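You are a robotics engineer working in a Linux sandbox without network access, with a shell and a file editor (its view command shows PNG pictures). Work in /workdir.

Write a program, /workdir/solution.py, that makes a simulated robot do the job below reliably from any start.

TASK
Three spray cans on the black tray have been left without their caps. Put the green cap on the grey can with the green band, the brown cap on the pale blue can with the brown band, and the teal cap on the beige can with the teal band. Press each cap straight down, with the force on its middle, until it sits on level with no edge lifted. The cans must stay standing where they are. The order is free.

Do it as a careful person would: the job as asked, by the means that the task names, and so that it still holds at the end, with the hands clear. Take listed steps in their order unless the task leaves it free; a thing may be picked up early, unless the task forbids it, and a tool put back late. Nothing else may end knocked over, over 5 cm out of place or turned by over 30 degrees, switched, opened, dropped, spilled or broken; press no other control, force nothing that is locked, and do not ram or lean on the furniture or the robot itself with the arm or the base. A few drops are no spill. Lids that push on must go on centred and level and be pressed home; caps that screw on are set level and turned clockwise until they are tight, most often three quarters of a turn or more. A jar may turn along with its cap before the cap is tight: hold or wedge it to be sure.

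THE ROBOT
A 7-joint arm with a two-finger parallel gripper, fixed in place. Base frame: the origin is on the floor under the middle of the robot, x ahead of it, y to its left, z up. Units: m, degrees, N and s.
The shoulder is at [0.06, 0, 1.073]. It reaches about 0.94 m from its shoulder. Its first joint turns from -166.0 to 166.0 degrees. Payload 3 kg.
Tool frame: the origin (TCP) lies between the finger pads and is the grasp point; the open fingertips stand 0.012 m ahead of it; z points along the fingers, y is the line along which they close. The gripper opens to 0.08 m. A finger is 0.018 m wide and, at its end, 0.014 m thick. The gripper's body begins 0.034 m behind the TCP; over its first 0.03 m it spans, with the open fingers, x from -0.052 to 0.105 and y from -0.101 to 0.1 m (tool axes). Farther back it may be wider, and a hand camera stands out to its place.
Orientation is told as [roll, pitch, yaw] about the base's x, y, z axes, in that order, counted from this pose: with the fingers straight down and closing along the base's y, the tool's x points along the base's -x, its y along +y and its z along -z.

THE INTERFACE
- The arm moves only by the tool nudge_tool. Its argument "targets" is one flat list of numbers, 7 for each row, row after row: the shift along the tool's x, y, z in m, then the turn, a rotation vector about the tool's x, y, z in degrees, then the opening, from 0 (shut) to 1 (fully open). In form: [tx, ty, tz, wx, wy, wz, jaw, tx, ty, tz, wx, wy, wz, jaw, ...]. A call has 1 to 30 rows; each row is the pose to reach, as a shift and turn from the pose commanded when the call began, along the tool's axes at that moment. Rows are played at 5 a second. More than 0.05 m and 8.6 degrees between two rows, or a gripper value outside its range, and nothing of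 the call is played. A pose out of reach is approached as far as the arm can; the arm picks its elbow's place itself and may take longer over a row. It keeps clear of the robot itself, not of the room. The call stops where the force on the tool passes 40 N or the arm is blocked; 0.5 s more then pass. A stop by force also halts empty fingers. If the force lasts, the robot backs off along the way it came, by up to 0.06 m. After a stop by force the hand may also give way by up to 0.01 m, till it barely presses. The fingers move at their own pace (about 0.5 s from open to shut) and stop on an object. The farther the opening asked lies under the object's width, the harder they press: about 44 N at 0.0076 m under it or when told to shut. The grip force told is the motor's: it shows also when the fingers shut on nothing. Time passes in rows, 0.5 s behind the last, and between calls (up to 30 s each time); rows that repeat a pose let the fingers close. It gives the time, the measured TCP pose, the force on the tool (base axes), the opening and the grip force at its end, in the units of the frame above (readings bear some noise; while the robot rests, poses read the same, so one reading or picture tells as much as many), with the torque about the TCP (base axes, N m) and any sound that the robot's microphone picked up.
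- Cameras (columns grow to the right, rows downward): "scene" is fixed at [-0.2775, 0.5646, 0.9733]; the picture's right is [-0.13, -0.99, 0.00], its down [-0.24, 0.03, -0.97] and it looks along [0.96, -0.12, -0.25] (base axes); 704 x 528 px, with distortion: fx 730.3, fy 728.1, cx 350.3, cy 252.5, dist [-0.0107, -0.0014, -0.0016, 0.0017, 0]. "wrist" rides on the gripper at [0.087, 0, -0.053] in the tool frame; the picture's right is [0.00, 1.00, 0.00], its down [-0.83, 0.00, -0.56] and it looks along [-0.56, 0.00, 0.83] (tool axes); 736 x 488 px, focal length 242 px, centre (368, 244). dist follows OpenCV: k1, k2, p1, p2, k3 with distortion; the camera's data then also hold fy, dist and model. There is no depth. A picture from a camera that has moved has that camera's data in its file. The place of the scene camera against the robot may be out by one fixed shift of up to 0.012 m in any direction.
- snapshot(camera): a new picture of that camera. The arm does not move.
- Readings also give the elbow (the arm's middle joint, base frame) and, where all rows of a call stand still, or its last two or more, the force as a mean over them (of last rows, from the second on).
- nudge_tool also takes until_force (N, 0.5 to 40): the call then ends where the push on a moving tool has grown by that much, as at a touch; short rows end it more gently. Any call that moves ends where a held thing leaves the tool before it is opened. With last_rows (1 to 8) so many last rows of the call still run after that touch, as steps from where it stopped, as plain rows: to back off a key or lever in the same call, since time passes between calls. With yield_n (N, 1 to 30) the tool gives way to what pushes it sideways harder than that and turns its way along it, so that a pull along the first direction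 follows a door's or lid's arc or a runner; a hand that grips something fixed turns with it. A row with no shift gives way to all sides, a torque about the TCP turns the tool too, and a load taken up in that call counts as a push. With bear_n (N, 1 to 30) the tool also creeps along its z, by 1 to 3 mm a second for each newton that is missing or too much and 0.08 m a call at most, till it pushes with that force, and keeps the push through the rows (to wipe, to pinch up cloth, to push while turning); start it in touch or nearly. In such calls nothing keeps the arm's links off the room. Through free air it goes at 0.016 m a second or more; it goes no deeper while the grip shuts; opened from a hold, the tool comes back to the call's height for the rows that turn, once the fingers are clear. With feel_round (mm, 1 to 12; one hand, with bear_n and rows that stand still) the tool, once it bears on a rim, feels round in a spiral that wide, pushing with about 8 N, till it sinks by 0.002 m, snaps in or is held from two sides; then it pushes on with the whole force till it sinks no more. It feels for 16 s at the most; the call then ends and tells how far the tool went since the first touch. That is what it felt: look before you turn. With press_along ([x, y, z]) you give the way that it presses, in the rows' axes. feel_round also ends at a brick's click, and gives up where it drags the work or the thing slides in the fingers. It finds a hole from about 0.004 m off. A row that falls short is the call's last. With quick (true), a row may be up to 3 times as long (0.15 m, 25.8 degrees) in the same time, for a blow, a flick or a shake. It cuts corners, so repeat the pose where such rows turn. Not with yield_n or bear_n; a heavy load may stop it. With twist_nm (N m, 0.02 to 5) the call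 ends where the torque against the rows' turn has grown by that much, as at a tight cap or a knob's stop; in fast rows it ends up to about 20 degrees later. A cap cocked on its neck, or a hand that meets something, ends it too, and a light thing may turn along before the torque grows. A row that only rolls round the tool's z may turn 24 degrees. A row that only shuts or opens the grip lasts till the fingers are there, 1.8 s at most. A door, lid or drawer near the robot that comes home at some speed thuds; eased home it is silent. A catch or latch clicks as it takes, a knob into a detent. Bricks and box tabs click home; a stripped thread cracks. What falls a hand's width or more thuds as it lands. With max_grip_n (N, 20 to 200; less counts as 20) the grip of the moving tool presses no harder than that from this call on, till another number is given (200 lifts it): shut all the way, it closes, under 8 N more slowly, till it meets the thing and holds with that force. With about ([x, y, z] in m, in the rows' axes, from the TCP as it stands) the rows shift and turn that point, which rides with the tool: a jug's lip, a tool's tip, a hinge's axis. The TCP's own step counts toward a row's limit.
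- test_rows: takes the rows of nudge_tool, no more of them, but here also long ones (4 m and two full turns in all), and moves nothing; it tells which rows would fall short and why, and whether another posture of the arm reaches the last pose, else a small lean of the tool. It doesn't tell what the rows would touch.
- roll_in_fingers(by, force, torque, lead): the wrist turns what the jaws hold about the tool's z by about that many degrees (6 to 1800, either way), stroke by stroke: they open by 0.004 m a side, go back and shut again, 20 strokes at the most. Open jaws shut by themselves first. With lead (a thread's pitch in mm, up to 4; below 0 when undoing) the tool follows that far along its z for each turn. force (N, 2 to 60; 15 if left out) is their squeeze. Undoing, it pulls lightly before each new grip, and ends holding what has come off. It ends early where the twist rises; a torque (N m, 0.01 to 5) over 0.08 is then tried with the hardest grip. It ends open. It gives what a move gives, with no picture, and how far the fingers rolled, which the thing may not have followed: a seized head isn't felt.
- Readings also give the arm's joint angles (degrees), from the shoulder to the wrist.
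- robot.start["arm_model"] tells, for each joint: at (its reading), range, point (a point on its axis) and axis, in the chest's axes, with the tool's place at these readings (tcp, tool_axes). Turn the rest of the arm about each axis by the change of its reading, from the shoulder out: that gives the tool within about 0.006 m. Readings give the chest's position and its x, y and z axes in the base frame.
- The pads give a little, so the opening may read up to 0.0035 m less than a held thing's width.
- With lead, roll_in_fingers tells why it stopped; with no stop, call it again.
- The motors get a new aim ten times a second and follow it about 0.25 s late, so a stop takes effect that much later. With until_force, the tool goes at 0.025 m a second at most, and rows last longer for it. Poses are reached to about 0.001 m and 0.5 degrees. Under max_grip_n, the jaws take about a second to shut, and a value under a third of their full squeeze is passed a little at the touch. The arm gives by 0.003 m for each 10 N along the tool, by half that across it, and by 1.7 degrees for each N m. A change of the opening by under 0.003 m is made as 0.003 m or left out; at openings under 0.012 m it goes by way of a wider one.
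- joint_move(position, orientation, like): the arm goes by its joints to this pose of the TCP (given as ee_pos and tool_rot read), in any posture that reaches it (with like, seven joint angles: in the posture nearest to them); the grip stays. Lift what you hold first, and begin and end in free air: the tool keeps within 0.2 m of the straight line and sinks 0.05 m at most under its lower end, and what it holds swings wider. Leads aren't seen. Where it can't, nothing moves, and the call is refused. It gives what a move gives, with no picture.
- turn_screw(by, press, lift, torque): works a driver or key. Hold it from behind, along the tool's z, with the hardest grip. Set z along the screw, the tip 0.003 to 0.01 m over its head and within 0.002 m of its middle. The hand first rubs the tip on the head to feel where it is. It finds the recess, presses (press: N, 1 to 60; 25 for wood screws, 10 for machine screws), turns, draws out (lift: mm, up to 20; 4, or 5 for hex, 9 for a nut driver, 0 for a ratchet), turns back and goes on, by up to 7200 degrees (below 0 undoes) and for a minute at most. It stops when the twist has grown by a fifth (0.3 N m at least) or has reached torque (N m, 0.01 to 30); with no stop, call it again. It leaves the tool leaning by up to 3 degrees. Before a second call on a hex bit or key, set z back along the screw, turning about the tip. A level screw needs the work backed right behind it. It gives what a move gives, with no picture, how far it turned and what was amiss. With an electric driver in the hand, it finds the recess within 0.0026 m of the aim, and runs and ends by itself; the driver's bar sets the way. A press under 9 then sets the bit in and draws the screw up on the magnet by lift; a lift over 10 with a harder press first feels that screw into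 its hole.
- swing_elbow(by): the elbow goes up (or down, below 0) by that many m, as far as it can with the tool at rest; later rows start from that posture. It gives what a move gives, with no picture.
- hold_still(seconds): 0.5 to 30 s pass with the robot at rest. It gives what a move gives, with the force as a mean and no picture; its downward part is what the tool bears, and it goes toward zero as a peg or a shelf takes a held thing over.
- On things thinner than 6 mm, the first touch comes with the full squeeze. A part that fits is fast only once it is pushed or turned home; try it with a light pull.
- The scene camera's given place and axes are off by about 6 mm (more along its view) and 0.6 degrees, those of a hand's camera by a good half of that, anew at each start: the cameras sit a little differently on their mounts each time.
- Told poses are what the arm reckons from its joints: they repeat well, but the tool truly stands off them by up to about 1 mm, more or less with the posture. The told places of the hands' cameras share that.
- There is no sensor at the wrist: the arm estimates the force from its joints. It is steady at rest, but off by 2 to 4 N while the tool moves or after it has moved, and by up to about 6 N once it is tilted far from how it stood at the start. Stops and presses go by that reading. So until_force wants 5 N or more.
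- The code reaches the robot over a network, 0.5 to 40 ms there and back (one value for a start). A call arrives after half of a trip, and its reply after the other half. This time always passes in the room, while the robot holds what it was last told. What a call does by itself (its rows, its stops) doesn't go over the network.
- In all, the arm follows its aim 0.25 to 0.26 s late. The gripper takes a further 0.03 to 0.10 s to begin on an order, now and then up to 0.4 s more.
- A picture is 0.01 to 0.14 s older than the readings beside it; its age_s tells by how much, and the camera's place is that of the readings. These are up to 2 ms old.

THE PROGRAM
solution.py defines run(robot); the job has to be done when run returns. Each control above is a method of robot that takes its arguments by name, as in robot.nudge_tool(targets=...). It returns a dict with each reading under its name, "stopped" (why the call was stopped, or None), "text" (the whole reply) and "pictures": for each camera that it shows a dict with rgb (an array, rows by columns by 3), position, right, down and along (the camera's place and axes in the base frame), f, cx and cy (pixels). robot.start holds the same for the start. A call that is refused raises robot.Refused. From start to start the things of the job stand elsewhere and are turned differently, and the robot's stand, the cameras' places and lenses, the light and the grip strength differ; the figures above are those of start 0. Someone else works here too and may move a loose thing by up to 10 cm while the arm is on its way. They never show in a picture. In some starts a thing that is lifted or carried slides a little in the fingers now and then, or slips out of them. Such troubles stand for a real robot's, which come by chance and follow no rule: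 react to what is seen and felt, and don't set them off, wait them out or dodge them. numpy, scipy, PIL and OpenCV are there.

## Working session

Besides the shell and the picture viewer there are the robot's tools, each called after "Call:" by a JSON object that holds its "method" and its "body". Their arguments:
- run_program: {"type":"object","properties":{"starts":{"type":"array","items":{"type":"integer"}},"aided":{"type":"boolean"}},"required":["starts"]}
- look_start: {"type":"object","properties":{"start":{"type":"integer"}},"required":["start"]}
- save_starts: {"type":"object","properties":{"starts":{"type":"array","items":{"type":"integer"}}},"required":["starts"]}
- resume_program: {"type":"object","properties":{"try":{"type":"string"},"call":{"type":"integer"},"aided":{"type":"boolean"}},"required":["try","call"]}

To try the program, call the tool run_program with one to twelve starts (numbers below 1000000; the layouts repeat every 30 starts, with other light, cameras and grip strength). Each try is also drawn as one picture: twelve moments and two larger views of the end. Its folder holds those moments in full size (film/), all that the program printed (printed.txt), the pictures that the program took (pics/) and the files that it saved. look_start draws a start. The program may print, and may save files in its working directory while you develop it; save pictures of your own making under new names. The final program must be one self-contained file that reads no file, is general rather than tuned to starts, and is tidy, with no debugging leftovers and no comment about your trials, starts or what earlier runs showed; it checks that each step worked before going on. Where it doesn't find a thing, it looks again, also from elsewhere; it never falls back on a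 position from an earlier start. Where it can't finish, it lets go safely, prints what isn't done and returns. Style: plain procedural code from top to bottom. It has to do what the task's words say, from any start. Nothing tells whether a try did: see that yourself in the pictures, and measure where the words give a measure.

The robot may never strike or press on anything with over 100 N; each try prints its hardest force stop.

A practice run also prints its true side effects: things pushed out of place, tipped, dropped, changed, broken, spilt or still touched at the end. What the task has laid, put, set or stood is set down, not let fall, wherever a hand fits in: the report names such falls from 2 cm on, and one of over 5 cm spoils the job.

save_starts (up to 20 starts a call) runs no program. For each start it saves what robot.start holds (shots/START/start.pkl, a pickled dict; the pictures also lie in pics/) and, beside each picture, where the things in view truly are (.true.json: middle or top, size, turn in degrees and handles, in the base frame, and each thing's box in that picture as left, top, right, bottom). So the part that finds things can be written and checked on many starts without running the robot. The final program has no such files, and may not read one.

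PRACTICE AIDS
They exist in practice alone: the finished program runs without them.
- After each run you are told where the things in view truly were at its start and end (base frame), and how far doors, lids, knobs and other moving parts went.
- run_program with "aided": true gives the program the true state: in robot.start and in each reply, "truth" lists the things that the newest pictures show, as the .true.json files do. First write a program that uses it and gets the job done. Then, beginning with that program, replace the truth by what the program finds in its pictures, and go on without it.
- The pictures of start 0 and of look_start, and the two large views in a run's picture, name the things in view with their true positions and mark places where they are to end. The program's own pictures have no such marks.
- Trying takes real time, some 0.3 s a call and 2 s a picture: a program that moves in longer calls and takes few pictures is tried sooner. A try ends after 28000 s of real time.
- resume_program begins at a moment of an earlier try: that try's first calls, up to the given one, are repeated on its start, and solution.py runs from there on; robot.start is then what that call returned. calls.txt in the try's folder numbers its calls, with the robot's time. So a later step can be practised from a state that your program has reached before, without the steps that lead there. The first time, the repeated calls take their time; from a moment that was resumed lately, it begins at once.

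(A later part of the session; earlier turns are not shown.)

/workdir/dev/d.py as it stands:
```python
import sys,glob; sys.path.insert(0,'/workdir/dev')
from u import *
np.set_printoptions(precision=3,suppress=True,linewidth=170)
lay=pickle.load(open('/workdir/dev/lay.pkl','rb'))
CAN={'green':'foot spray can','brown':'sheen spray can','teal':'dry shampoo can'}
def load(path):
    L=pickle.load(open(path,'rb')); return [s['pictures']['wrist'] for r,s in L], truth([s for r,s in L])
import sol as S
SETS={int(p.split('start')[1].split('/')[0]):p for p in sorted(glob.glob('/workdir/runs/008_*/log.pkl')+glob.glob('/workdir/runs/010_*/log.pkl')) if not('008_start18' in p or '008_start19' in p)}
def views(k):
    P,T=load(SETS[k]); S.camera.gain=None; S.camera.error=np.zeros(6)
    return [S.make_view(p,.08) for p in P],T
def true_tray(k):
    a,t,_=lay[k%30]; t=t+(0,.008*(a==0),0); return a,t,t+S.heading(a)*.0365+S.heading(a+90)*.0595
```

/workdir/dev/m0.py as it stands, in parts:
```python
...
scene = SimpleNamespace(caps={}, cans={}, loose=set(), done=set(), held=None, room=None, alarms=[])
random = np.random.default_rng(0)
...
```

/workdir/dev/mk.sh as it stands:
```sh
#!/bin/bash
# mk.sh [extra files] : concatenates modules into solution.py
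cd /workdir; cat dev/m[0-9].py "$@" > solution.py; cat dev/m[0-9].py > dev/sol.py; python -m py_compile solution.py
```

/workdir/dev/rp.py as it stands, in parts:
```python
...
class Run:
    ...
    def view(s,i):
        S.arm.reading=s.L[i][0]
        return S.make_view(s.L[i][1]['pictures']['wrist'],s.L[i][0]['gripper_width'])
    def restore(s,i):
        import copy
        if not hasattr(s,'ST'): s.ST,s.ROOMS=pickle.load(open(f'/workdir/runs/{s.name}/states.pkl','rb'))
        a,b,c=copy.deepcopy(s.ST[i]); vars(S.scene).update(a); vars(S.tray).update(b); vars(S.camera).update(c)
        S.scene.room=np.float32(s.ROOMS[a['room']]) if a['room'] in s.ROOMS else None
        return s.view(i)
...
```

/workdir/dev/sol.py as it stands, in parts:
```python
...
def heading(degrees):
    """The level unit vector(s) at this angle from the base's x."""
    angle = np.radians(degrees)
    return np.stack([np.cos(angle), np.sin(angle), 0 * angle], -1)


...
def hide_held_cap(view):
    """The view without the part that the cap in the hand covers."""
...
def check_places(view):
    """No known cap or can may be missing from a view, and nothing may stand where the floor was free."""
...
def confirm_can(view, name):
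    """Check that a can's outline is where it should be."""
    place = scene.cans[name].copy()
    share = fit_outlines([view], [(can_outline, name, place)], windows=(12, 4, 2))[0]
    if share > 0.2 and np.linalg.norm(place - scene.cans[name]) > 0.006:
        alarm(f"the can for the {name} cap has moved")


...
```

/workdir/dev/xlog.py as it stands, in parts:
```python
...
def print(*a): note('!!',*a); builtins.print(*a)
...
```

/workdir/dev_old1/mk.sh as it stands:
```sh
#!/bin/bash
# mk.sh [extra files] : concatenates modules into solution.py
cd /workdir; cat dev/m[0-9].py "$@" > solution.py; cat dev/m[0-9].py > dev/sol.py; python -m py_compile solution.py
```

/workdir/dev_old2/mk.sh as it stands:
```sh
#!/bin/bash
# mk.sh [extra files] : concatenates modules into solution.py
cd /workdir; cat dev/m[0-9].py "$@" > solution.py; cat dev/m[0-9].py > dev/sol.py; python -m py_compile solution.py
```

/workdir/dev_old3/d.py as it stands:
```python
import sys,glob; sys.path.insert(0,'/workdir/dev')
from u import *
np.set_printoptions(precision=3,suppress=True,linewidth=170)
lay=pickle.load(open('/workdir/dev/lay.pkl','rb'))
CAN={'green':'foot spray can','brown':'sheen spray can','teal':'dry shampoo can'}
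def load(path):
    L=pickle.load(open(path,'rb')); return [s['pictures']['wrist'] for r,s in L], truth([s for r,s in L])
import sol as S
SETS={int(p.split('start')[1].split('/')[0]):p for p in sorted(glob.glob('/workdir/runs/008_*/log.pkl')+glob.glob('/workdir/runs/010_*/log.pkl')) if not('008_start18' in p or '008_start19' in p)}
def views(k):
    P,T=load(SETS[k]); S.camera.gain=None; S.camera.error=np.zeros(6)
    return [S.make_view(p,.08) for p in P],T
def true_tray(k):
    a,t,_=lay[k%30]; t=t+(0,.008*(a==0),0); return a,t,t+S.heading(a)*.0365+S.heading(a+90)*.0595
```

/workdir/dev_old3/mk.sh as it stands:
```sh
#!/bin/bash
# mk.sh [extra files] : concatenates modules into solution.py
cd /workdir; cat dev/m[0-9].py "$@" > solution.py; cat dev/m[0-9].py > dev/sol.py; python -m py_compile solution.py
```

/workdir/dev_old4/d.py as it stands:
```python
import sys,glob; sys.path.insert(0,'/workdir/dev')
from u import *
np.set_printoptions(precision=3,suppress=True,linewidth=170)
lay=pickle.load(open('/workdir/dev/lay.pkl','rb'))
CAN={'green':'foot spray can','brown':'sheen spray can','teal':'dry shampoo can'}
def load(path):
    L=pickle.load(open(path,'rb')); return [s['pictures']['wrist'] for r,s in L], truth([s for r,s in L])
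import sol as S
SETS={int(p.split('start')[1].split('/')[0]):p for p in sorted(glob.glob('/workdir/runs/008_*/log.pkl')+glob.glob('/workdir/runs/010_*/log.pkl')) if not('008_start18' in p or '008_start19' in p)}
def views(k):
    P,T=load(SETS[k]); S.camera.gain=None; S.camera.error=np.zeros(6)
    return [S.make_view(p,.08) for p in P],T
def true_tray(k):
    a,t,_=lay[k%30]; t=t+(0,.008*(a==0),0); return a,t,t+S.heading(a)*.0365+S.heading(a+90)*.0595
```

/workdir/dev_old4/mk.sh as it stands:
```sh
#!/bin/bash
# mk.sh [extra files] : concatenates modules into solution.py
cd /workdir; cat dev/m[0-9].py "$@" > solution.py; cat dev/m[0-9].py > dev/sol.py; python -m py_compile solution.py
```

Call:
{"method": "run_program", "body": {"starts": [90,91,92,93,94,95,96,97], "aided": true}}

```text
start 90: the program ran to its end; ended at 263 s after 159 calls; force stops 0; side effects: none; picture: runs/031_start90/film.png
truly, at the start (base frame, m): foot spray can middle [0.335, 0.657, 0.649], turned -175.0 degrees; sheen spray can middle [0.424, 0.485, 0.644], turned -110.0 degrees; dry shampoo can middle [0.371, 0.578, 0.643], turned -38.0 degrees; sheen spray can button middle [0.424, 0.485, 0.73], slid to -0.0 (shut 0.0, open 0.003); dry shampoo can button middle [0.371, 0.578, 0.727], slid to -0.0 (shut 0.0, open 0.003); foot spray can button middle [0.335, 0.657, 0.74], slid to -0.0 (shut 0.0, open 0.003); toothbrush middle [0.282, 0.727, 0.664], turned 12.0 degrees; toothbrush middle [0.252, 0.74, 0.664], turned -60.0 degrees
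truly, at the end (base frame, m): foot spray can middle [0.335, 0.656, 0.649], turned -175.0 degrees; sheen spray can middle [0.424, 0.485, 0.644], turned -110.0 degrees; dry shampoo can middle [0.372, 0.578, 0.643], turned -38.0 degrees; sheen spray can cap middle [0.424, 0.485, 0.735], turned 45.0 degrees; dry shampoo can cap middle [0.372, 0.578, 0.729], turned 20.0 degrees; foot spray can cap middle [0.335, 0.656, 0.745], turned 43.0 degrees; foam cleanser bottle pump middle [0.517, 0.721, 0.731], slid to -0.0 (shut 0.0, open 0.014); body oil spray spray button middle [0.581, 0.722, 0.764], slid to -0.0 (shut 0.0, open 0.005); sun lotion bottle flip lid middle [0.479, 0.764, 0.747], turned to -0.0 degrees (shut 0.0, open 150.0); toothbrush middle [0.282, 0.727, 0.664], turned 12.0 degrees; setting spray can cap middle [0.434, 0.797, 0.719], turned 5.0 degrees; foam cleanser bottle middle [0.52, 0.721, 0.634], turned -85.0 degrees; toothbrush middle [0.304, 0.751, 0.664], turned 85.0 degrees; body oil spray middle [0.581, 0.722, 0.658], turned 35.0 degrees; sun lotion bottle middle [0.479, 0.764, 0.654], turned -5.0 degrees; leave-in spray middle [0.629, 0.694, 0.656], turned -115.0 degrees
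truly, parts that move: sheen spray can button slides from 0 (shut) to 3 (open) mm: -0 at the start, -0 to -0 on the way, -0 at the end; dry shampoo can button slides from 0 (shut) to 3 (open) mm: -0 at the start, -0 to -0 on the way, -0 at the end; foot spray can button slides from 0 (shut) to 3 (open) mm: -0 at the start, -0 to -0 on the way, -0 at the end; sun lotion bottle flip lid turns from 0 (shut) to 150 (open) degrees: -0 at the start, -0 to -0 on the way, -0 at the end; face mist bottle spray button slides from 0 (shut) to 5 (open) mm: -0 at the start, -0 to -0 on the way, -0 at the end; foam cleanser bottle pump slides from 0 (shut) to 14 (open) mm: -0 at the start, -0 to -0 on the way, -0 at the end; body oil spray spray button slides from 0 (shut) to 5 (open) mm: -0 at the start, -0 to -0 on the way, -0 at the end; leave-in spray spray button slides from 0 (shut) to 5 (open) mm: -0 at the start, -0 to -0 on the way, -0 at the end

start 91: the program ran to its end; ended at 417 s after 256 calls; force stops 0; side effects: none; picture: runs/031_start91/film.png
truly, at the start (base frame, m): foot spray can middle [0.349, 0.678, 0.649], turned 65.0 degrees; sheen spray can middle [0.527, 0.54, 0.644], turned 125.0 degrees; dry shampoo can middle [0.361, 0.569, 0.643], turned 54.0 degrees; dry shampoo can button middle [0.361, 0.569, 0.727], slid to -0.0 (shut 0.0, open 0.003); foot spray can button middle [0.349, 0.678, 0.74], slid to -0.0 (shut 0.0, open 0.003); sheen spray can button middle [0.527, 0.54, 0.73], slid to -0.0 (shut 0.0, open 0.003); toothbrush middle [0.353, 0.727, 0.664], turned 12.0 degrees; toothbrush middle [0.323, 0.74, 0.664], turned -60.0 degrees; toothbrush middle [0.375, 0.751, 0.664], turned 85.0 degrees; dental floss box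 middle [0.262, 0.661, 0.583], turned 47.0 degrees; toothbrush middle [0.326, 0.772, 0.664], turned -131.0 degrees
truly, at the end (base frame, m): foot spray can middle [0.351, 0.678, 0.649], turned 66.0 degrees; sheen spray can middle [0.527, 0.54, 0.644], turned 125.0 degrees; dry shampoo can middle [0.362, 0.568, 0.643], turned 54.0 degrees; sheen spray can cap middle [0.527, 0.54, 0.735], turned 44.0 degrees; dry shampoo can cap middle [0.362, 0.568, 0.729], turned 45.0 degrees; foam cleanser bottle pump middle [0.587, 0.721, 0.731], slid to -0.0 (shut 0.0, open 0.014); body oil spray spray button middle [0.652, 0.722, 0.764], slid to -0.0 (shut 0.0, open 0.005); foot spray can cap middle [0.351, 0.678, 0.745], turned 44.0 degrees; sun lotion bottle flip lid middle [0.549, 0.764, 0.747], turned to -0.0 degrees (shut 0.0, open 150.0); leave-in spray spray button middle [0.699, 0.695, 0.759], slid to -0.0 (shut 0.0, open 0.005); setting spray can cap middle [0.505, 0.797, 0.719], turned 5.0 degrees; foam cleanser bottle middle [0.59, 0.721, 0.634], turned -85.0 degrees; body oil spray middle [0.652, 0.722, 0.658], turned 35.0 degrees; sun lotion bottle middle [0.549, 0.764, 0.654], turned -5.0 degrees; leave-in spray middle [0.699, 0.695, 0.656], turned -115.0 degrees; toothbrush middle [0.353, 0.727, 0.664], turned 12.0 degrees
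truly, parts that move: dry shampoo can button slides from 0 (shut) to 3 (open) mm: -0 at the start, -0 to -0 on the way, -0 at the end; foot spray can button slides from 0 (shut) to 3 (open) mm: -0 at the start, -0 to -0 on the way, -0 at the end; sheen spray can button slides from 0 (shut) to 3 (open) mm: -0 at the start, -0 to -0 on the way, -0 at the end; face mist bottle spray button slides from 0 (shut) to 5 (open) mm: -0 at the start, -0 to -0 on the way, -0 at the end; sun lotion bottle flip lid turns from 0 (shut) to 150 (open) degrees: -0 at the start, -0 to -0 on the way, -0 at the end; foam cleanser bottle pump slides from 0 (shut) to 14 (open) mm: -0 at the start, -0 to -0 on the way, -0 at the end; body oil spray spray button slides from 0 (shut) to 5 (open) mm: -0 at the start, -0 to -0 on the way, -0 at the end; leave-in spray spray button slides from 0 (shut) to 5 (open) mm: -0 at the start, -0 to -0 on the way, -0 at the end

start 92: the program ran to its end; ended at 256 s after 162 calls; force stops 0; side effects: none; picture: runs/031_start92/film.png
truly, at the start (base frame, m): foot spray can middle [0.314, 0.643, 0.649], turned 65.0 degrees; sheen spray can middle [0.446, 0.45, 0.644], turned 37.0 degrees; dry shampoo can middle [0.376, 0.566, 0.643], turned -120.0 degrees; sheen spray can button middle [0.446, 0.45, 0.73], slid to -0.0 (shut 0.0, open 0.003)
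truly, at the end (base frame, m): foot spray can middle [0.315, 0.642, 0.649], turned 66.0 degrees; sheen spray can middle [0.446, 0.45, 0.645], turned 37.0 degrees; dry shampoo can middle [0.376, 0.566, 0.643], turned -120.0 degrees; sheen spray can cap middle [0.446, 0.45, 0.735], turned 51.0 degrees; dry shampoo can cap middle [0.376, 0.566, 0.729], turned 47.0 degrees; foot spray can cap middle [0.315, 0.642, 0.745], turned 42.0 degrees; foam cleanser bottle pump middle [0.552, 0.686, 0.731], slid to -0.0 (shut 0.0, open 0.014); body oil spray spray button middle [0.617, 0.686, 0.764], slid to -0.0 (shut 0.0, open 0.005); sun lotion bottle flip lid middle [0.514, 0.729, 0.747], turned to -0.0 degrees (shut 0.0, open 150.0); toothbrush middle [0.318, 0.692, 0.664], turned 12.0 degrees; setting spray can cap middle [0.469, 0.761, 0.719], turned 5.0 degrees; toothbrush middle [0.339, 0.716, 0.664], turned 85.0 degrees; foam cleanser bottle middle [0.555, 0.686, 0.634], turned -85.0 degrees; sun lotion bottle middle [0.514, 0.729, 0.654], turned -5.0 degrees; body oil spray middle [0.617, 0.686, 0.658], turned 35.0 degrees; leave-in spray middle [0.664, 0.659, 0.656], turned -115.0 degrees
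truly, parts that move: sheen spray can button slides from 0 (shut) to 3 (open) mm: -0 at the start, -0 to -0 on the way, -0 at the end; dry shampoo can button slides from 0 (shut) to 3 (open) mm: -0 at the start, -0 to -0 on the way, -0 at the end; foot spray can button slides from 0 (shut) to 3 (open) mm: -0 at the start, -0 to -0 on the way, -0 at the end; sun lotion bottle flip lid turns from 0 (shut) to 150 (open) degrees: -0 at the start, -0 to -0 on the way, -0 at the end; face mist bottle spray button slides from 0 (shut) to 5 (open) mm: -0 at the start, -0 to -0 on the way, -0 at the end; foam cleanser bottle pump slides from 0 (shut) to 14 (open) mm: -0 at the start, -0 to -0 on the way, -0 at the end; body oil spray spray button slides from 0 (shut) to 5 (open) mm: -0 at the start, -0 to -0 on the way, -0 at the end; leave-in spray spray button slides from 0 (shut) to 5 (open) mm: -0 at the start, -0 to -0 on the way, -0 at the end

start 93: the program ran to its end; ended at 257 s after 155 calls; force stops 0; side effects: none; picture: runs/031_start93/film.png
truly, at the start (base frame, m): foot spray can middle [0.353, 0.583, 0.649], turned 102.0 degrees; sheen spray can middle [0.414, 0.428, 0.644], turned 128.0 degrees; dry shampoo can middle [0.344, 0.479, 0.643], turned -163.0 degrees; dry shampoo can button middle [0.344, 0.479, 0.727], slid to -0.0 (shut 0.0, open 0.003); sheen spray can button middle [0.414, 0.428, 0.73], slid to -0.0 (shut 0.0, open 0.003); foot spray can button middle [0.353, 0.583, 0.74], slid to -0.0 (shut 0.0, open 0.003); dental floss box middle [0.192, 0.59, 0.583], turned 47.0 degrees; toothbrush middle [0.282, 0.656, 0.664], turned 12.0 degrees; toothbrush middle [0.252, 0.669, 0.664], turned -60.0 degrees; toothbrush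 middle [0.304, 0.681, 0.664], turned 85.0 degrees; toothbrush middle [0.255, 0.701, 0.664], turned -131.0 degrees; toothbrush middle [0.287, 0.709, 0.664], turned 157.0 degrees; dry shampoo can cap middle [0.428, 0.541, 0.588], turned 45.0 degrees; toothbrush mug middle [0.276, 0.683, 0.622], turned 45.0 degrees; face mist bottle spray button middle [0.331, 0.747, 0.724], slid to -0.0 (shut 0.0, open 0.005)
truly, at the end (base frame, m): foot spray can middle [0.353, 0.583, 0.649], turned 102.0 degrees; sheen spray can middle [0.416, 0.428, 0.644], turned 128.0 degrees; dry shampoo can middle [0.344, 0.48, 0.643], turned -163.0 degrees; sheen spray can cap middle [0.416, 0.428, 0.735], turned 46.0 degrees; dry shampoo can cap middle [0.344, 0.48, 0.729], turned 65.0 degrees; foot spray can cap middle [0.353, 0.583, 0.745], turned 61.0 degrees; foam cleanser bottle pump middle [0.517, 0.65, 0.731], slid to -0.0 (shut 0.0, open 0.014); body oil spray spray button middle [0.581, 0.651, 0.764], slid to -0.0 (shut 0.0, open 0.005); sun lotion bottle flip lid middle [0.479, 0.694, 0.747], turned to -0.0 degrees (shut 0.0, open 150.0); leave-in spray spray button middle [0.629, 0.624, 0.759], slid to -0.0 (shut 0.0, open 0.005); toothbrush middle [0.282, 0.656, 0.664], turned 12.0 degrees; setting spray can cap middle [0.434, 0.726, 0.719], turned 5.0 degrees; foam cleanser bottle middle [0.52, 0.651, 0.634], turned -85.0 degrees; sun lotion bottle middle [0.479, 0.694, 0.654], turned -5.0 degrees; body oil spray middle [0.581, 0.651, 0.658], turned 35.0 degrees; leave-in spray middle [0.629, 0.624, 0.656], turned -115.0 degrees
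truly, parts that move: dry shampoo can button slides from 0 (shut) to 3 (open) mm: -0 at the start, -0 to -0 on the way, -0 at the end; sheen spray can button slides from 0 (shut) to 3 (open) mm: -0 at the start, -0 to -0 on the way, -0 at the end; foot spray can button slides from 0 (shut) to 3 (open) mm: -0 at the start, -0 to -0 on the way, -0 at the end; face mist bottle spray button slides from 0 (shut) to 5 (open) mm: -0 at the start, -0 to -0 on the way, -0 at the end; sun lotion bottle flip lid turns from 0 (shut) to 150 (open) degrees: -0 at the start, -0 to -0 on the way, -0 at the end; foam cleanser bottle pump slides from 0 (shut) to 14 (open) mm: -0 at the start, -0 to -0 on the way, -0 at the end; body oil spray spray button slides from 0 (shut) to 5 (open) mm: -0 at the start, -0 to -0 on the way, -0 at the end; leave-in spray spray button slides from 0 (shut) to 5 (open) mm: -0 at the start, -0 to -0 on the way, -0 at the end

start 94: the program ran to its end; ended at 253 s after 159 calls; force stops 0; side effects: none; picture: runs/031_start94/film.png
truly, at the start (base frame, m): foot spray can middle [0.349, 0.608, 0.649], turned 65.0 degrees; sheen spray can middle [0.505, 0.45, 0.644], turned 133.0 degrees; dry shampoo can middle [0.414, 0.523, 0.643], turned -103.0 degrees; dry shampoo can button middle [0.414, 0.523, 0.727], slid to -0.0 (shut 0.0, open 0.003); foot spray can button middle [0.349, 0.608, 0.74], slid to -0.0 (shut 0.0, open 0.003); sheen spray can button middle [0.505, 0.45, 0.73], slid to -0.0 (shut 0.0, open 0.003); toothbrush middle [0.353, 0.656, 0.664], turned 12.0 degrees; toothbrush middle [0.323, 0.669, 0.664], turned -60.0 degrees; toothbrush middle [0.375, 0.681, 0.664], turned 85.0 degrees; dental floss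 box middle [0.262, 0.59, 0.583], turned 47.0 degrees; toothbrush middle [0.326, 0.701, 0.664], turned -131.0 degrees; toothbrush middle [0.358, 0.709, 0.664], turned 157.0 degrees; dry shampoo can cap middle [0.499, 0.541, 0.588], turned 45.0 degrees; face mist bottle spray button middle [0.401, 0.747, 0.724], slid to -0.0 (shut 0.0, open 0.005); toothbrush mug middle [0.347, 0.683, 0.622], turned 45.0 degrees; sun lotion bottle flip lid middle [0.549, 0.694, 0.747], turned to -0.0 degrees (shut 0.0, open 150.0)
truly, at the end (base frame, m): foot spray can middle [0.349, 0.608, 0.649], turned 65.0 degrees; sheen spray can middle [0.505, 0.45, 0.645], turned 133.0 degrees; dry shampoo can middle [0.414, 0.523, 0.643], turned -104.0 degrees; sheen spray can cap middle [0.505, 0.45, 0.735], turned 45.0 degrees; dry shampoo can cap middle [0.414, 0.523, 0.729], turned 45.0 degrees; foot spray can cap middle [0.349, 0.608, 0.745], turned 45.0 degrees; foam cleanser bottle pump middle [0.588, 0.65, 0.731], slid to -0.0 (shut 0.0, open 0.014); body oil spray spray button middle [0.652, 0.651, 0.764], slid to -0.0 (shut 0.0, open 0.005); sun lotion bottle flip lid middle [0.549, 0.694, 0.747], turned to -0.0 degrees (shut 0.0, open 150.0); leave-in spray spray button middle [0.699, 0.624, 0.759], slid to -0.0 (shut 0.0, open 0.005); setting spray can cap middle [0.505, 0.726, 0.719], turned 5.0 degrees; foam cleanser bottle middle [0.59, 0.651, 0.634], turned -85.0 degrees; toothbrush middle [0.355, 0.657, 0.664], turned 12.0 degrees; body oil spray middle [0.652, 0.651, 0.658], turned 35.0 degrees; sun lotion bottle middle [0.549, 0.694, 0.654], turned -5.0 degrees; toothbrush middle [0.375, 0.681, 0.664], turned 85.0 degrees
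truly, parts that move: dry shampoo can button slides from 0 (shut) to 3 (open) mm: -0 at the start, -0 to -0 on the way, -0 at the end; foot spray can button slides from 0 (shut) to 3 (open) mm: -0 at the start, -0 to -0 on the way, -0 at the end; sheen spray can button slides from 0 (shut) to 3 (open) mm: -0 at the start, -0 to -0 on the way, -0 at the end; face mist bottle spray button slides from 0 (shut) to 5 (open) mm: -0 at the start, -0 to -0 on the way, -0 at the end; sun lotion bottle flip lid turns from 0 (shut) to 150 (open) degrees: -0 at the start, -0 to -0 on the way, -0 at the end; foam cleanser bottle pump slides from 0 (shut) to 14 (open) mm: -0 at the start, -0 to -0 on the way, -0 at the end; body oil spray spray button slides from 0 (shut) to 5 (open) mm: -0 at the start, -0 to -0 on the way, -0 at the end; leave-in spray spray button slides from 0 (shut) to 5 (open) mm: -0 at the start, -0 to -0 on the way, -0 at the end

start 95: the program ran to its end; ended at 265 s after 169 calls; force stops 0; side effects: none; picture: runs/031_start95/film.png
truly, at the start (base frame, m): foot spray can middle [0.311, 0.644, 0.649], turned -111.0 degrees; sheen spray can middle [0.447, 0.519, 0.644], turned -160.0 degrees; dry shampoo can middle [0.336, 0.569, 0.643], turned 45.0 degrees; dry shampoo can button middle [0.336, 0.569, 0.727], slid to -0.0 (shut 0.0, open 0.003); sheen spray can button middle [0.447, 0.519, 0.73], slid to -0.0 (shut 0.0, open 0.003); foot spray can button middle [0.311, 0.644, 0.74], slid to -0.0 (shut 0.0, open 0.003); toothbrush middle [0.282, 0.727, 0.664], turned 12.0 degrees; dry shampoo can cap middle [0.428, 0.612, 0.588], turned 45.0 degrees; toothbrush middle [0.252, 0.74, 0.664], turned -60.0 degrees;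 dental floss box middle [0.192, 0.661, 0.583], turned 47.0 degrees; toothbrush middle [0.304, 0.751, 0.664], turned 85.0 degrees; toothbrush middle [0.255, 0.772, 0.664], turned -131.0 degrees; toothbrush middle [0.287, 0.779, 0.664], turned 157.0 degrees; foam cleanser bottle pump middle [0.517, 0.721, 0.731], slid to -0.0 (shut 0.0, open 0.014); toothbrush mug middle [0.276, 0.754, 0.622], turned 45.0 degrees; sun lotion bottle flip lid middle [0.479, 0.764, 0.747], turned to -0.0 degrees (shut 0.0, open 150.0)
truly, at the end (base frame, m): foot spray can middle [0.311, 0.644, 0.649], turned -111.0 degrees; sheen spray can middle [0.447, 0.519, 0.644], turned -160.0 degrees; dry shampoo can middle [0.336, 0.569, 0.643], turned 45.0 degrees; foot spray can cap middle [0.311, 0.644, 0.745], turned 45.0 degrees; dry shampoo can cap middle [0.336, 0.569, 0.729], turned 46.0 degrees; toothbrush middle [0.282, 0.727, 0.664], turned 12.0 degrees; toothbrush middle [0.304, 0.751, 0.664], turned 85.0 degrees; toothbrush middle [0.252, 0.74, 0.664], turned -60.0 degrees; sheen spray can cap middle [0.447, 0.519, 0.735], turned 45.0 degrees; face mist bottle spray button middle [0.331, 0.818, 0.724], slid to -0.0 (shut 0.0, open 0.005); toothbrush middle [0.287, 0.779, 0.664], turned 157.0 degrees; toothbrush middle [0.255, 0.772, 0.664], turned -131.0 degrees; sun lotion bottle flip lid middle [0.479, 0.764, 0.747], turned to -0.0 degrees (shut 0.0, open 150.0); setting spray can cap middle [0.434, 0.797, 0.719], turned 5.0 degrees; foam cleanser bottle pump middle [0.517, 0.721, 0.731], slid to -0.0 (shut 0.0, open 0.014); coffee scrub tube middle [0.383, 0.786, 0.663], turned 80.0 degrees
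truly, parts that move: dry shampoo can button slides from 0 (shut) to 3 (open) mm: -0 at the start, -0 to -0 on the way, -0 at the end; sheen spray can button slides from 0 (shut) to 3 (open) mm: -0 at the start, -0 to -0 on the way, -0 at the end; foot spray can button slides from 0 (shut) to 3 (open) mm: -0 at the start, -0 to -0 on the way, -0 at the end; foam cleanser bottle pump slides from 0 (shut) to 14 (open) mm: -0 at the start, -0 to -0 on the way, -0 at the end; sun lotion bottle flip lid turns from 0 (shut) to 150 (open) degrees: -0 at the start, -0 to -0 on the way, -0 at the end; face mist bottle spray button slides from 0 (shut) to 5 (open) mm: -0 at the start, -0 to -0 on the way, -0 at the end; body oil spray spray button slides from 0 (shut) to 5 (open) mm: -0 at the start, -0 to -0 on the way, -0 at the end; leave-in spray spray button slides from 0 (shut) to 5 (open) mm: -0 at the start, -0 to -0 on the way, -0 at the end

start 96: the program ran to its end; ended at 358 s after 207 calls; force stops 0; side effects: none; picture: runs/031_start96/film.png
truly, at the start (base frame, m): foot spray can middle [0.278, 0.678, 0.649], turned 65.0 degrees; sheen spray can middle [0.442, 0.508, 0.644], turned -87.0 degrees; dry shampoo can middle [0.307, 0.595, 0.643], turned 60.0 degrees; dry shampoo can button middle [0.307, 0.595, 0.727], slid to -0.0 (shut 0.0, open 0.003); sheen spray can button middle [0.442, 0.508, 0.73], slid to -0.0 (shut 0.0, open 0.003); foot spray can button middle [0.278, 0.678, 0.74], slid to -0.0 (shut 0.0, open 0.003); dental floss box middle [0.192, 0.661, 0.583], turned 47.0 degrees; toothbrush middle [0.282, 0.727, 0.664], turned 12.0 degrees; toothbrush middle [0.252, 0.74, 0.664], turned -60.0 degrees
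truly, at the end (base frame, m): foot spray can middle [0.279, 0.678, 0.649], turned 66.0 degrees; sheen spray can middle [0.442, 0.509, 0.644], turned -87.0 degrees; dry shampoo can middle [0.307, 0.595, 0.643], turned 60.0 degrees; foot spray can cap middle [0.279, 0.678, 0.745], turned 91.0 degrees; dry shampoo can cap middle [0.307, 0.595, 0.729], turned 49.0 degrees; toothbrush middle [0.283, 0.727, 0.664], turned 12.0 degrees; toothbrush middle [0.252, 0.74, 0.664], turned -60.0 degrees; face mist bottle spray button middle [0.33, 0.818, 0.724], slid to -0.0 (shut 0.0, open 0.005); toothbrush middle [0.304, 0.751, 0.664], turned 85.0 degrees; toothbrush middle [0.255, 0.772, 0.664], turned -131.0 degrees; toothbrush middle [0.287, 0.779, 0.664], turned 157.0 degrees; setting spray can cap middle [0.434, 0.797, 0.719], turned 5.0 degrees; sun lotion bottle flip lid middle [0.479, 0.764, 0.747], turned to -0.0 degrees (shut 0.0, open 150.0); toothbrush mug middle [0.276, 0.754, 0.622], turned 45.0 degrees; coffee scrub tube middle [0.383, 0.786, 0.663], turned 80.0 degrees; sheen spray can cap middle [0.442, 0.509, 0.735], turned 45.0 degrees
truly, parts that move: dry shampoo can button slides from 0 (shut) to 3 (open) mm: -0 at the start, -0 to -0 on the way, -0 at the end; sheen spray can button slides from 0 (shut) to 3 (open) mm: -0 at the start, -0 to -0 on the way, -0 at the end; foot spray can button slides from 0 (shut) to 3 (open) mm: -0 at the start, -0 to -0 on the way, -0 at the end; face mist bottle spray button slides from 0 (shut) to 5 (open) mm: -0 at the start, -0 to -0 on the way, -0 at the end; sun lotion bottle flip lid turns from 0 (shut) to 150 (open) degrees: -0 at the start, -0 to -0 on the way, -0 at the end; foam cleanser bottle pump slides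 from 0 (shut) to 14 (open) mm: -0 at the start, -0 to -0 on the way, -0 at the end; body oil spray spray button slides from 0 (shut) to 5 (open) mm: -0 at the start, -0 to -0 on the way, -0 at the end; leave-in spray spray button slides from 0 (shut) to 5 (open) mm: -0 at the start, -0 to -0 on the way, -0 at the end
Looking again: stopped in row 5: the held thing left the tool; the commanded pose is now the measured one

start 97: the program ran to its end; ended at 250 s after 155 calls; force stops 0; side effects: none; picture: runs/031_start97/film.png
truly, at the start (base frame, m): foot spray can middle [0.333, 0.534, 0.649], turned 113.0 degrees; sheen spray can middle [0.453, 0.363, 0.644], turned 101.0 degrees; dry shampoo can middle [0.366, 0.44, 0.643], turned 159.0 degrees; sheen spray can button middle [0.453, 0.363, 0.73], slid to -0.0 (shut 0.0, open 0.003); dry shampoo can button middle [0.366, 0.44, 0.727], slid to -0.0 (shut 0.0, open 0.003); foot spray can button middle [0.333, 0.534, 0.74], slid to -0.0 (shut 0.0, open 0.003); foam cleanser bottle pump middle [0.552, 0.615, 0.731], slid to -0.0 (shut 0.0, open 0.014); body oil spray spray button middle [0.617, 0.616, 0.764], slid to -0.0 (shut 0.0, open 0.005); sun lotion bottle flip lid middle [0.514, 0.658, 0.747], turned to -0.0 degrees (shut 0.0, open 150.0); leave-in spray spray button middle [0.664, 0.588, 0.759], slid to -0.0 (shut 0.0, open 0.005); dry shampoo can cap middle [0.463, 0.505, 0.588], turned 45.0 degrees; setting spray can cap middle [0.469, 0.691, 0.719], turned 5.0 degrees; toothbrush middle [0.318, 0.621, 0.664], turned 12.0 degrees; toothbrush middle [0.339, 0.645, 0.664], turned 85.0 degrees; sheen spray can cap middle [0.59, 0.497, 0.592], turned 45.0 degrees; foot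 spray can cap middle [0.523, 0.551, 0.592], turned 45.0 degrees
truly, at the end (base frame, m): foot spray can middle [0.333, 0.534, 0.649], turned 113.0 degrees; sheen spray can middle [0.452, 0.364, 0.644], turned 101.0 degrees; dry shampoo can middle [0.366, 0.441, 0.643], turned 159.0 degrees; sheen spray can cap middle [0.452, 0.364, 0.735], turned 39.0 degrees; dry shampoo can cap middle [0.366, 0.441, 0.729], turned 44.0 degrees; foot spray can cap middle [0.333, 0.534, 0.745], turned 43.0 degrees; foam cleanser bottle pump middle [0.552, 0.615, 0.731], slid to -0.0 (shut 0.0, open 0.014); body oil spray spray button middle [0.617, 0.616, 0.764], slid to -0.0 (shut 0.0, open 0.005); leave-in spray spray button middle [0.664, 0.588, 0.759], slid to -0.0 (shut 0.0, open 0.005); toothbrush middle [0.318, 0.621, 0.664], turned 12.0 degrees; foam cleanser bottle middle [0.555, 0.615, 0.634], turned -85.0 degrees; body oil spray middle [0.617, 0.616, 0.658], turned 35.0 degrees; sun lotion bottle middle [0.514, 0.658, 0.654], turned -5.0 degrees; toothbrush middle [0.287, 0.634, 0.664], turned -60.0 degrees; leave-in spray middle [0.664, 0.588, 0.656], turned -115.0 degrees; coffee scrub tube middle [0.419, 0.68, 0.663], turned 80.0 degrees
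truly, parts that move: sheen spray can button slides from 0 (shut) to 3 (open) mm: -0 at the start, -0 to -0 on the way, -0 at the end; dry shampoo can button slides from 0 (shut) to 3 (open) mm: -0 at the start, -0 to -0 on the way, -0 at the end; foot spray can button slides from 0 (shut) to 3 (open) mm: -0 at the start, -0 to -0 on the way, -0 at the end; foam cleanser bottle pump slides from 0 (shut) to 14 (open) mm: -0 at the start, -0 to -0 on the way, -0 at the end; body oil spray spray button slides from 0 (shut) to 5 (open) mm: -0 at the start, -0 to -0 on the way, -0 at the end; sun lotion bottle flip lid turns from 0 (shut) to 150 (open) degrees: -0 at the start, -0 to -0 on the way, -0 at the end; leave-in spray spray button slides from 0 (shut) to 5 (open) mm: -0 at the start, -0 to -0 on the way, -0 at the end; face mist bottle spray button slides from 0 (shut) to 5 (open) mm: -0 at the start, -0 to -0 on the way, -0 at the end
```

```bash
cd /workdir/dev; cat > t35.py <<'E'
from rp import *
import glob,os,re,time
rng=np.random.default_rng(1); res={}
for d in sorted(glob.glob('/workdir/runs/031_*'))[:6]:
    r=Run(os.path.basename(d)); r.restore(0)
    segs=[];cur=None
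    for line in open(d+'/trace.txt'):
        if line.startswith('set_on_can'): cur=(line.split()[1],[]); segs.append(cur)
        elif re.match('press|back_off',line): cur=None
        elif cur and line.startswith('  look'): cur[1].append(int(line.split()[1]))
    for name,looks in segs:
        if len(looks)<3: continue
        views=[]
        for i in looks:
            v=r.restore(min(i+1,looks[-1])); views.append(S.hide_held_cap(r.view(i)))
        home=S.scene.cans[name].copy()
        for dist in (0,.008,.014,.02,.03,.05):
          for rep in range(2):
            S.scene.cans[name]=home+dist*S.heading(rng.uniform(0,360)); hit=[0,0]
            for k,v in enumerate(views):
                for j,f in enumerate((lambda:S.check_places(v),lambda:S.confirm_can(v,name))):
                    S.scene.alarms=[]
                    try: f()
                    except S.Trouble: hit[j]|=1<<k
            res.setdefault(dist,[]).append((bool(hit[0]),bool(hit[1]&2),bool(hit[1]),bool(hit[0] or hit[1]&2),bool(hit[0] or hit[1])))
for k,v in res.items(): print(k,len(v),'places, confirm(hover), confirm(any), now, all:',np.mean(v,0).round(2))
E
time python t35.py
```

```text
0 36 places, confirm(hover), confirm(any), now, all: [0.   0.   0.06 0.   0.06]
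0.008 36 places, confirm(hover), confirm(any), now, all: [0.   0.86 1.   0.86 1.  ]
0.014 36 places, confirm(hover), confirm(any), now, all: [0.   0.86 1.   0.86 1.  ]
0.02 36 places, confirm(hover), confirm(any), now, all: [0.44 0.64 0.89 0.83 0.97]
0.03 36 places, confirm(hover), confirm(any), now, all: [0.86 0.11 0.28 0.94 0.94]
0.05 36 places, confirm(hover), confirm(any), now, all: [1.   0.03 0.19 1.   1.  ]
real	1m43.486s
user	1m41.291s
sys	0m2.007s
```

```bash
cd /workdir/dev; sed -i 's/res.setdefault(dist,\[\]).append(.*/res.setdefault(dist,[]).append([bool(hit[0] or hit[1]\&m) for m in (2,3,6,7)])/; s/\[:6\]/[:8]/; s/places, confirm(hover), confirm(any), now, all:/hover, lift+hover, hover+low, all:/' t35.py; time python t35.py
```

```text
0 48 hover, lift+hover, hover+low, all: [0.   0.04 0.   0.04]
0.008 48 hover, lift+hover, hover+low, all: [0.81 0.96 0.81 0.96]
0.014 48 hover, lift+hover, hover+low, all: [0.81 0.96 0.81 0.96]
0.02 48 hover, lift+hover, hover+low, all: [0.77 0.85 0.85 0.92]
0.03 48 hover, lift+hover, hover+low, all: [0.81 0.81 0.83 0.83]
0.05 48 hover, lift+hover, hover+low, all: [1. 1. 1. 1.]
real	2m19.185s
user	2m15.730s
sys	0m2.846s
```

```bash
cd /workdir; dev/mk.sh; cp solution.py dev/final_v1.py; grep -n "open(\|pickle\|truth\|note(" solution.py; wc -l solution.py; md5sum solution.py
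```

```text
1448 solution.py
02ce5dc2e4627044f396952f20a16af4  solution.py
```

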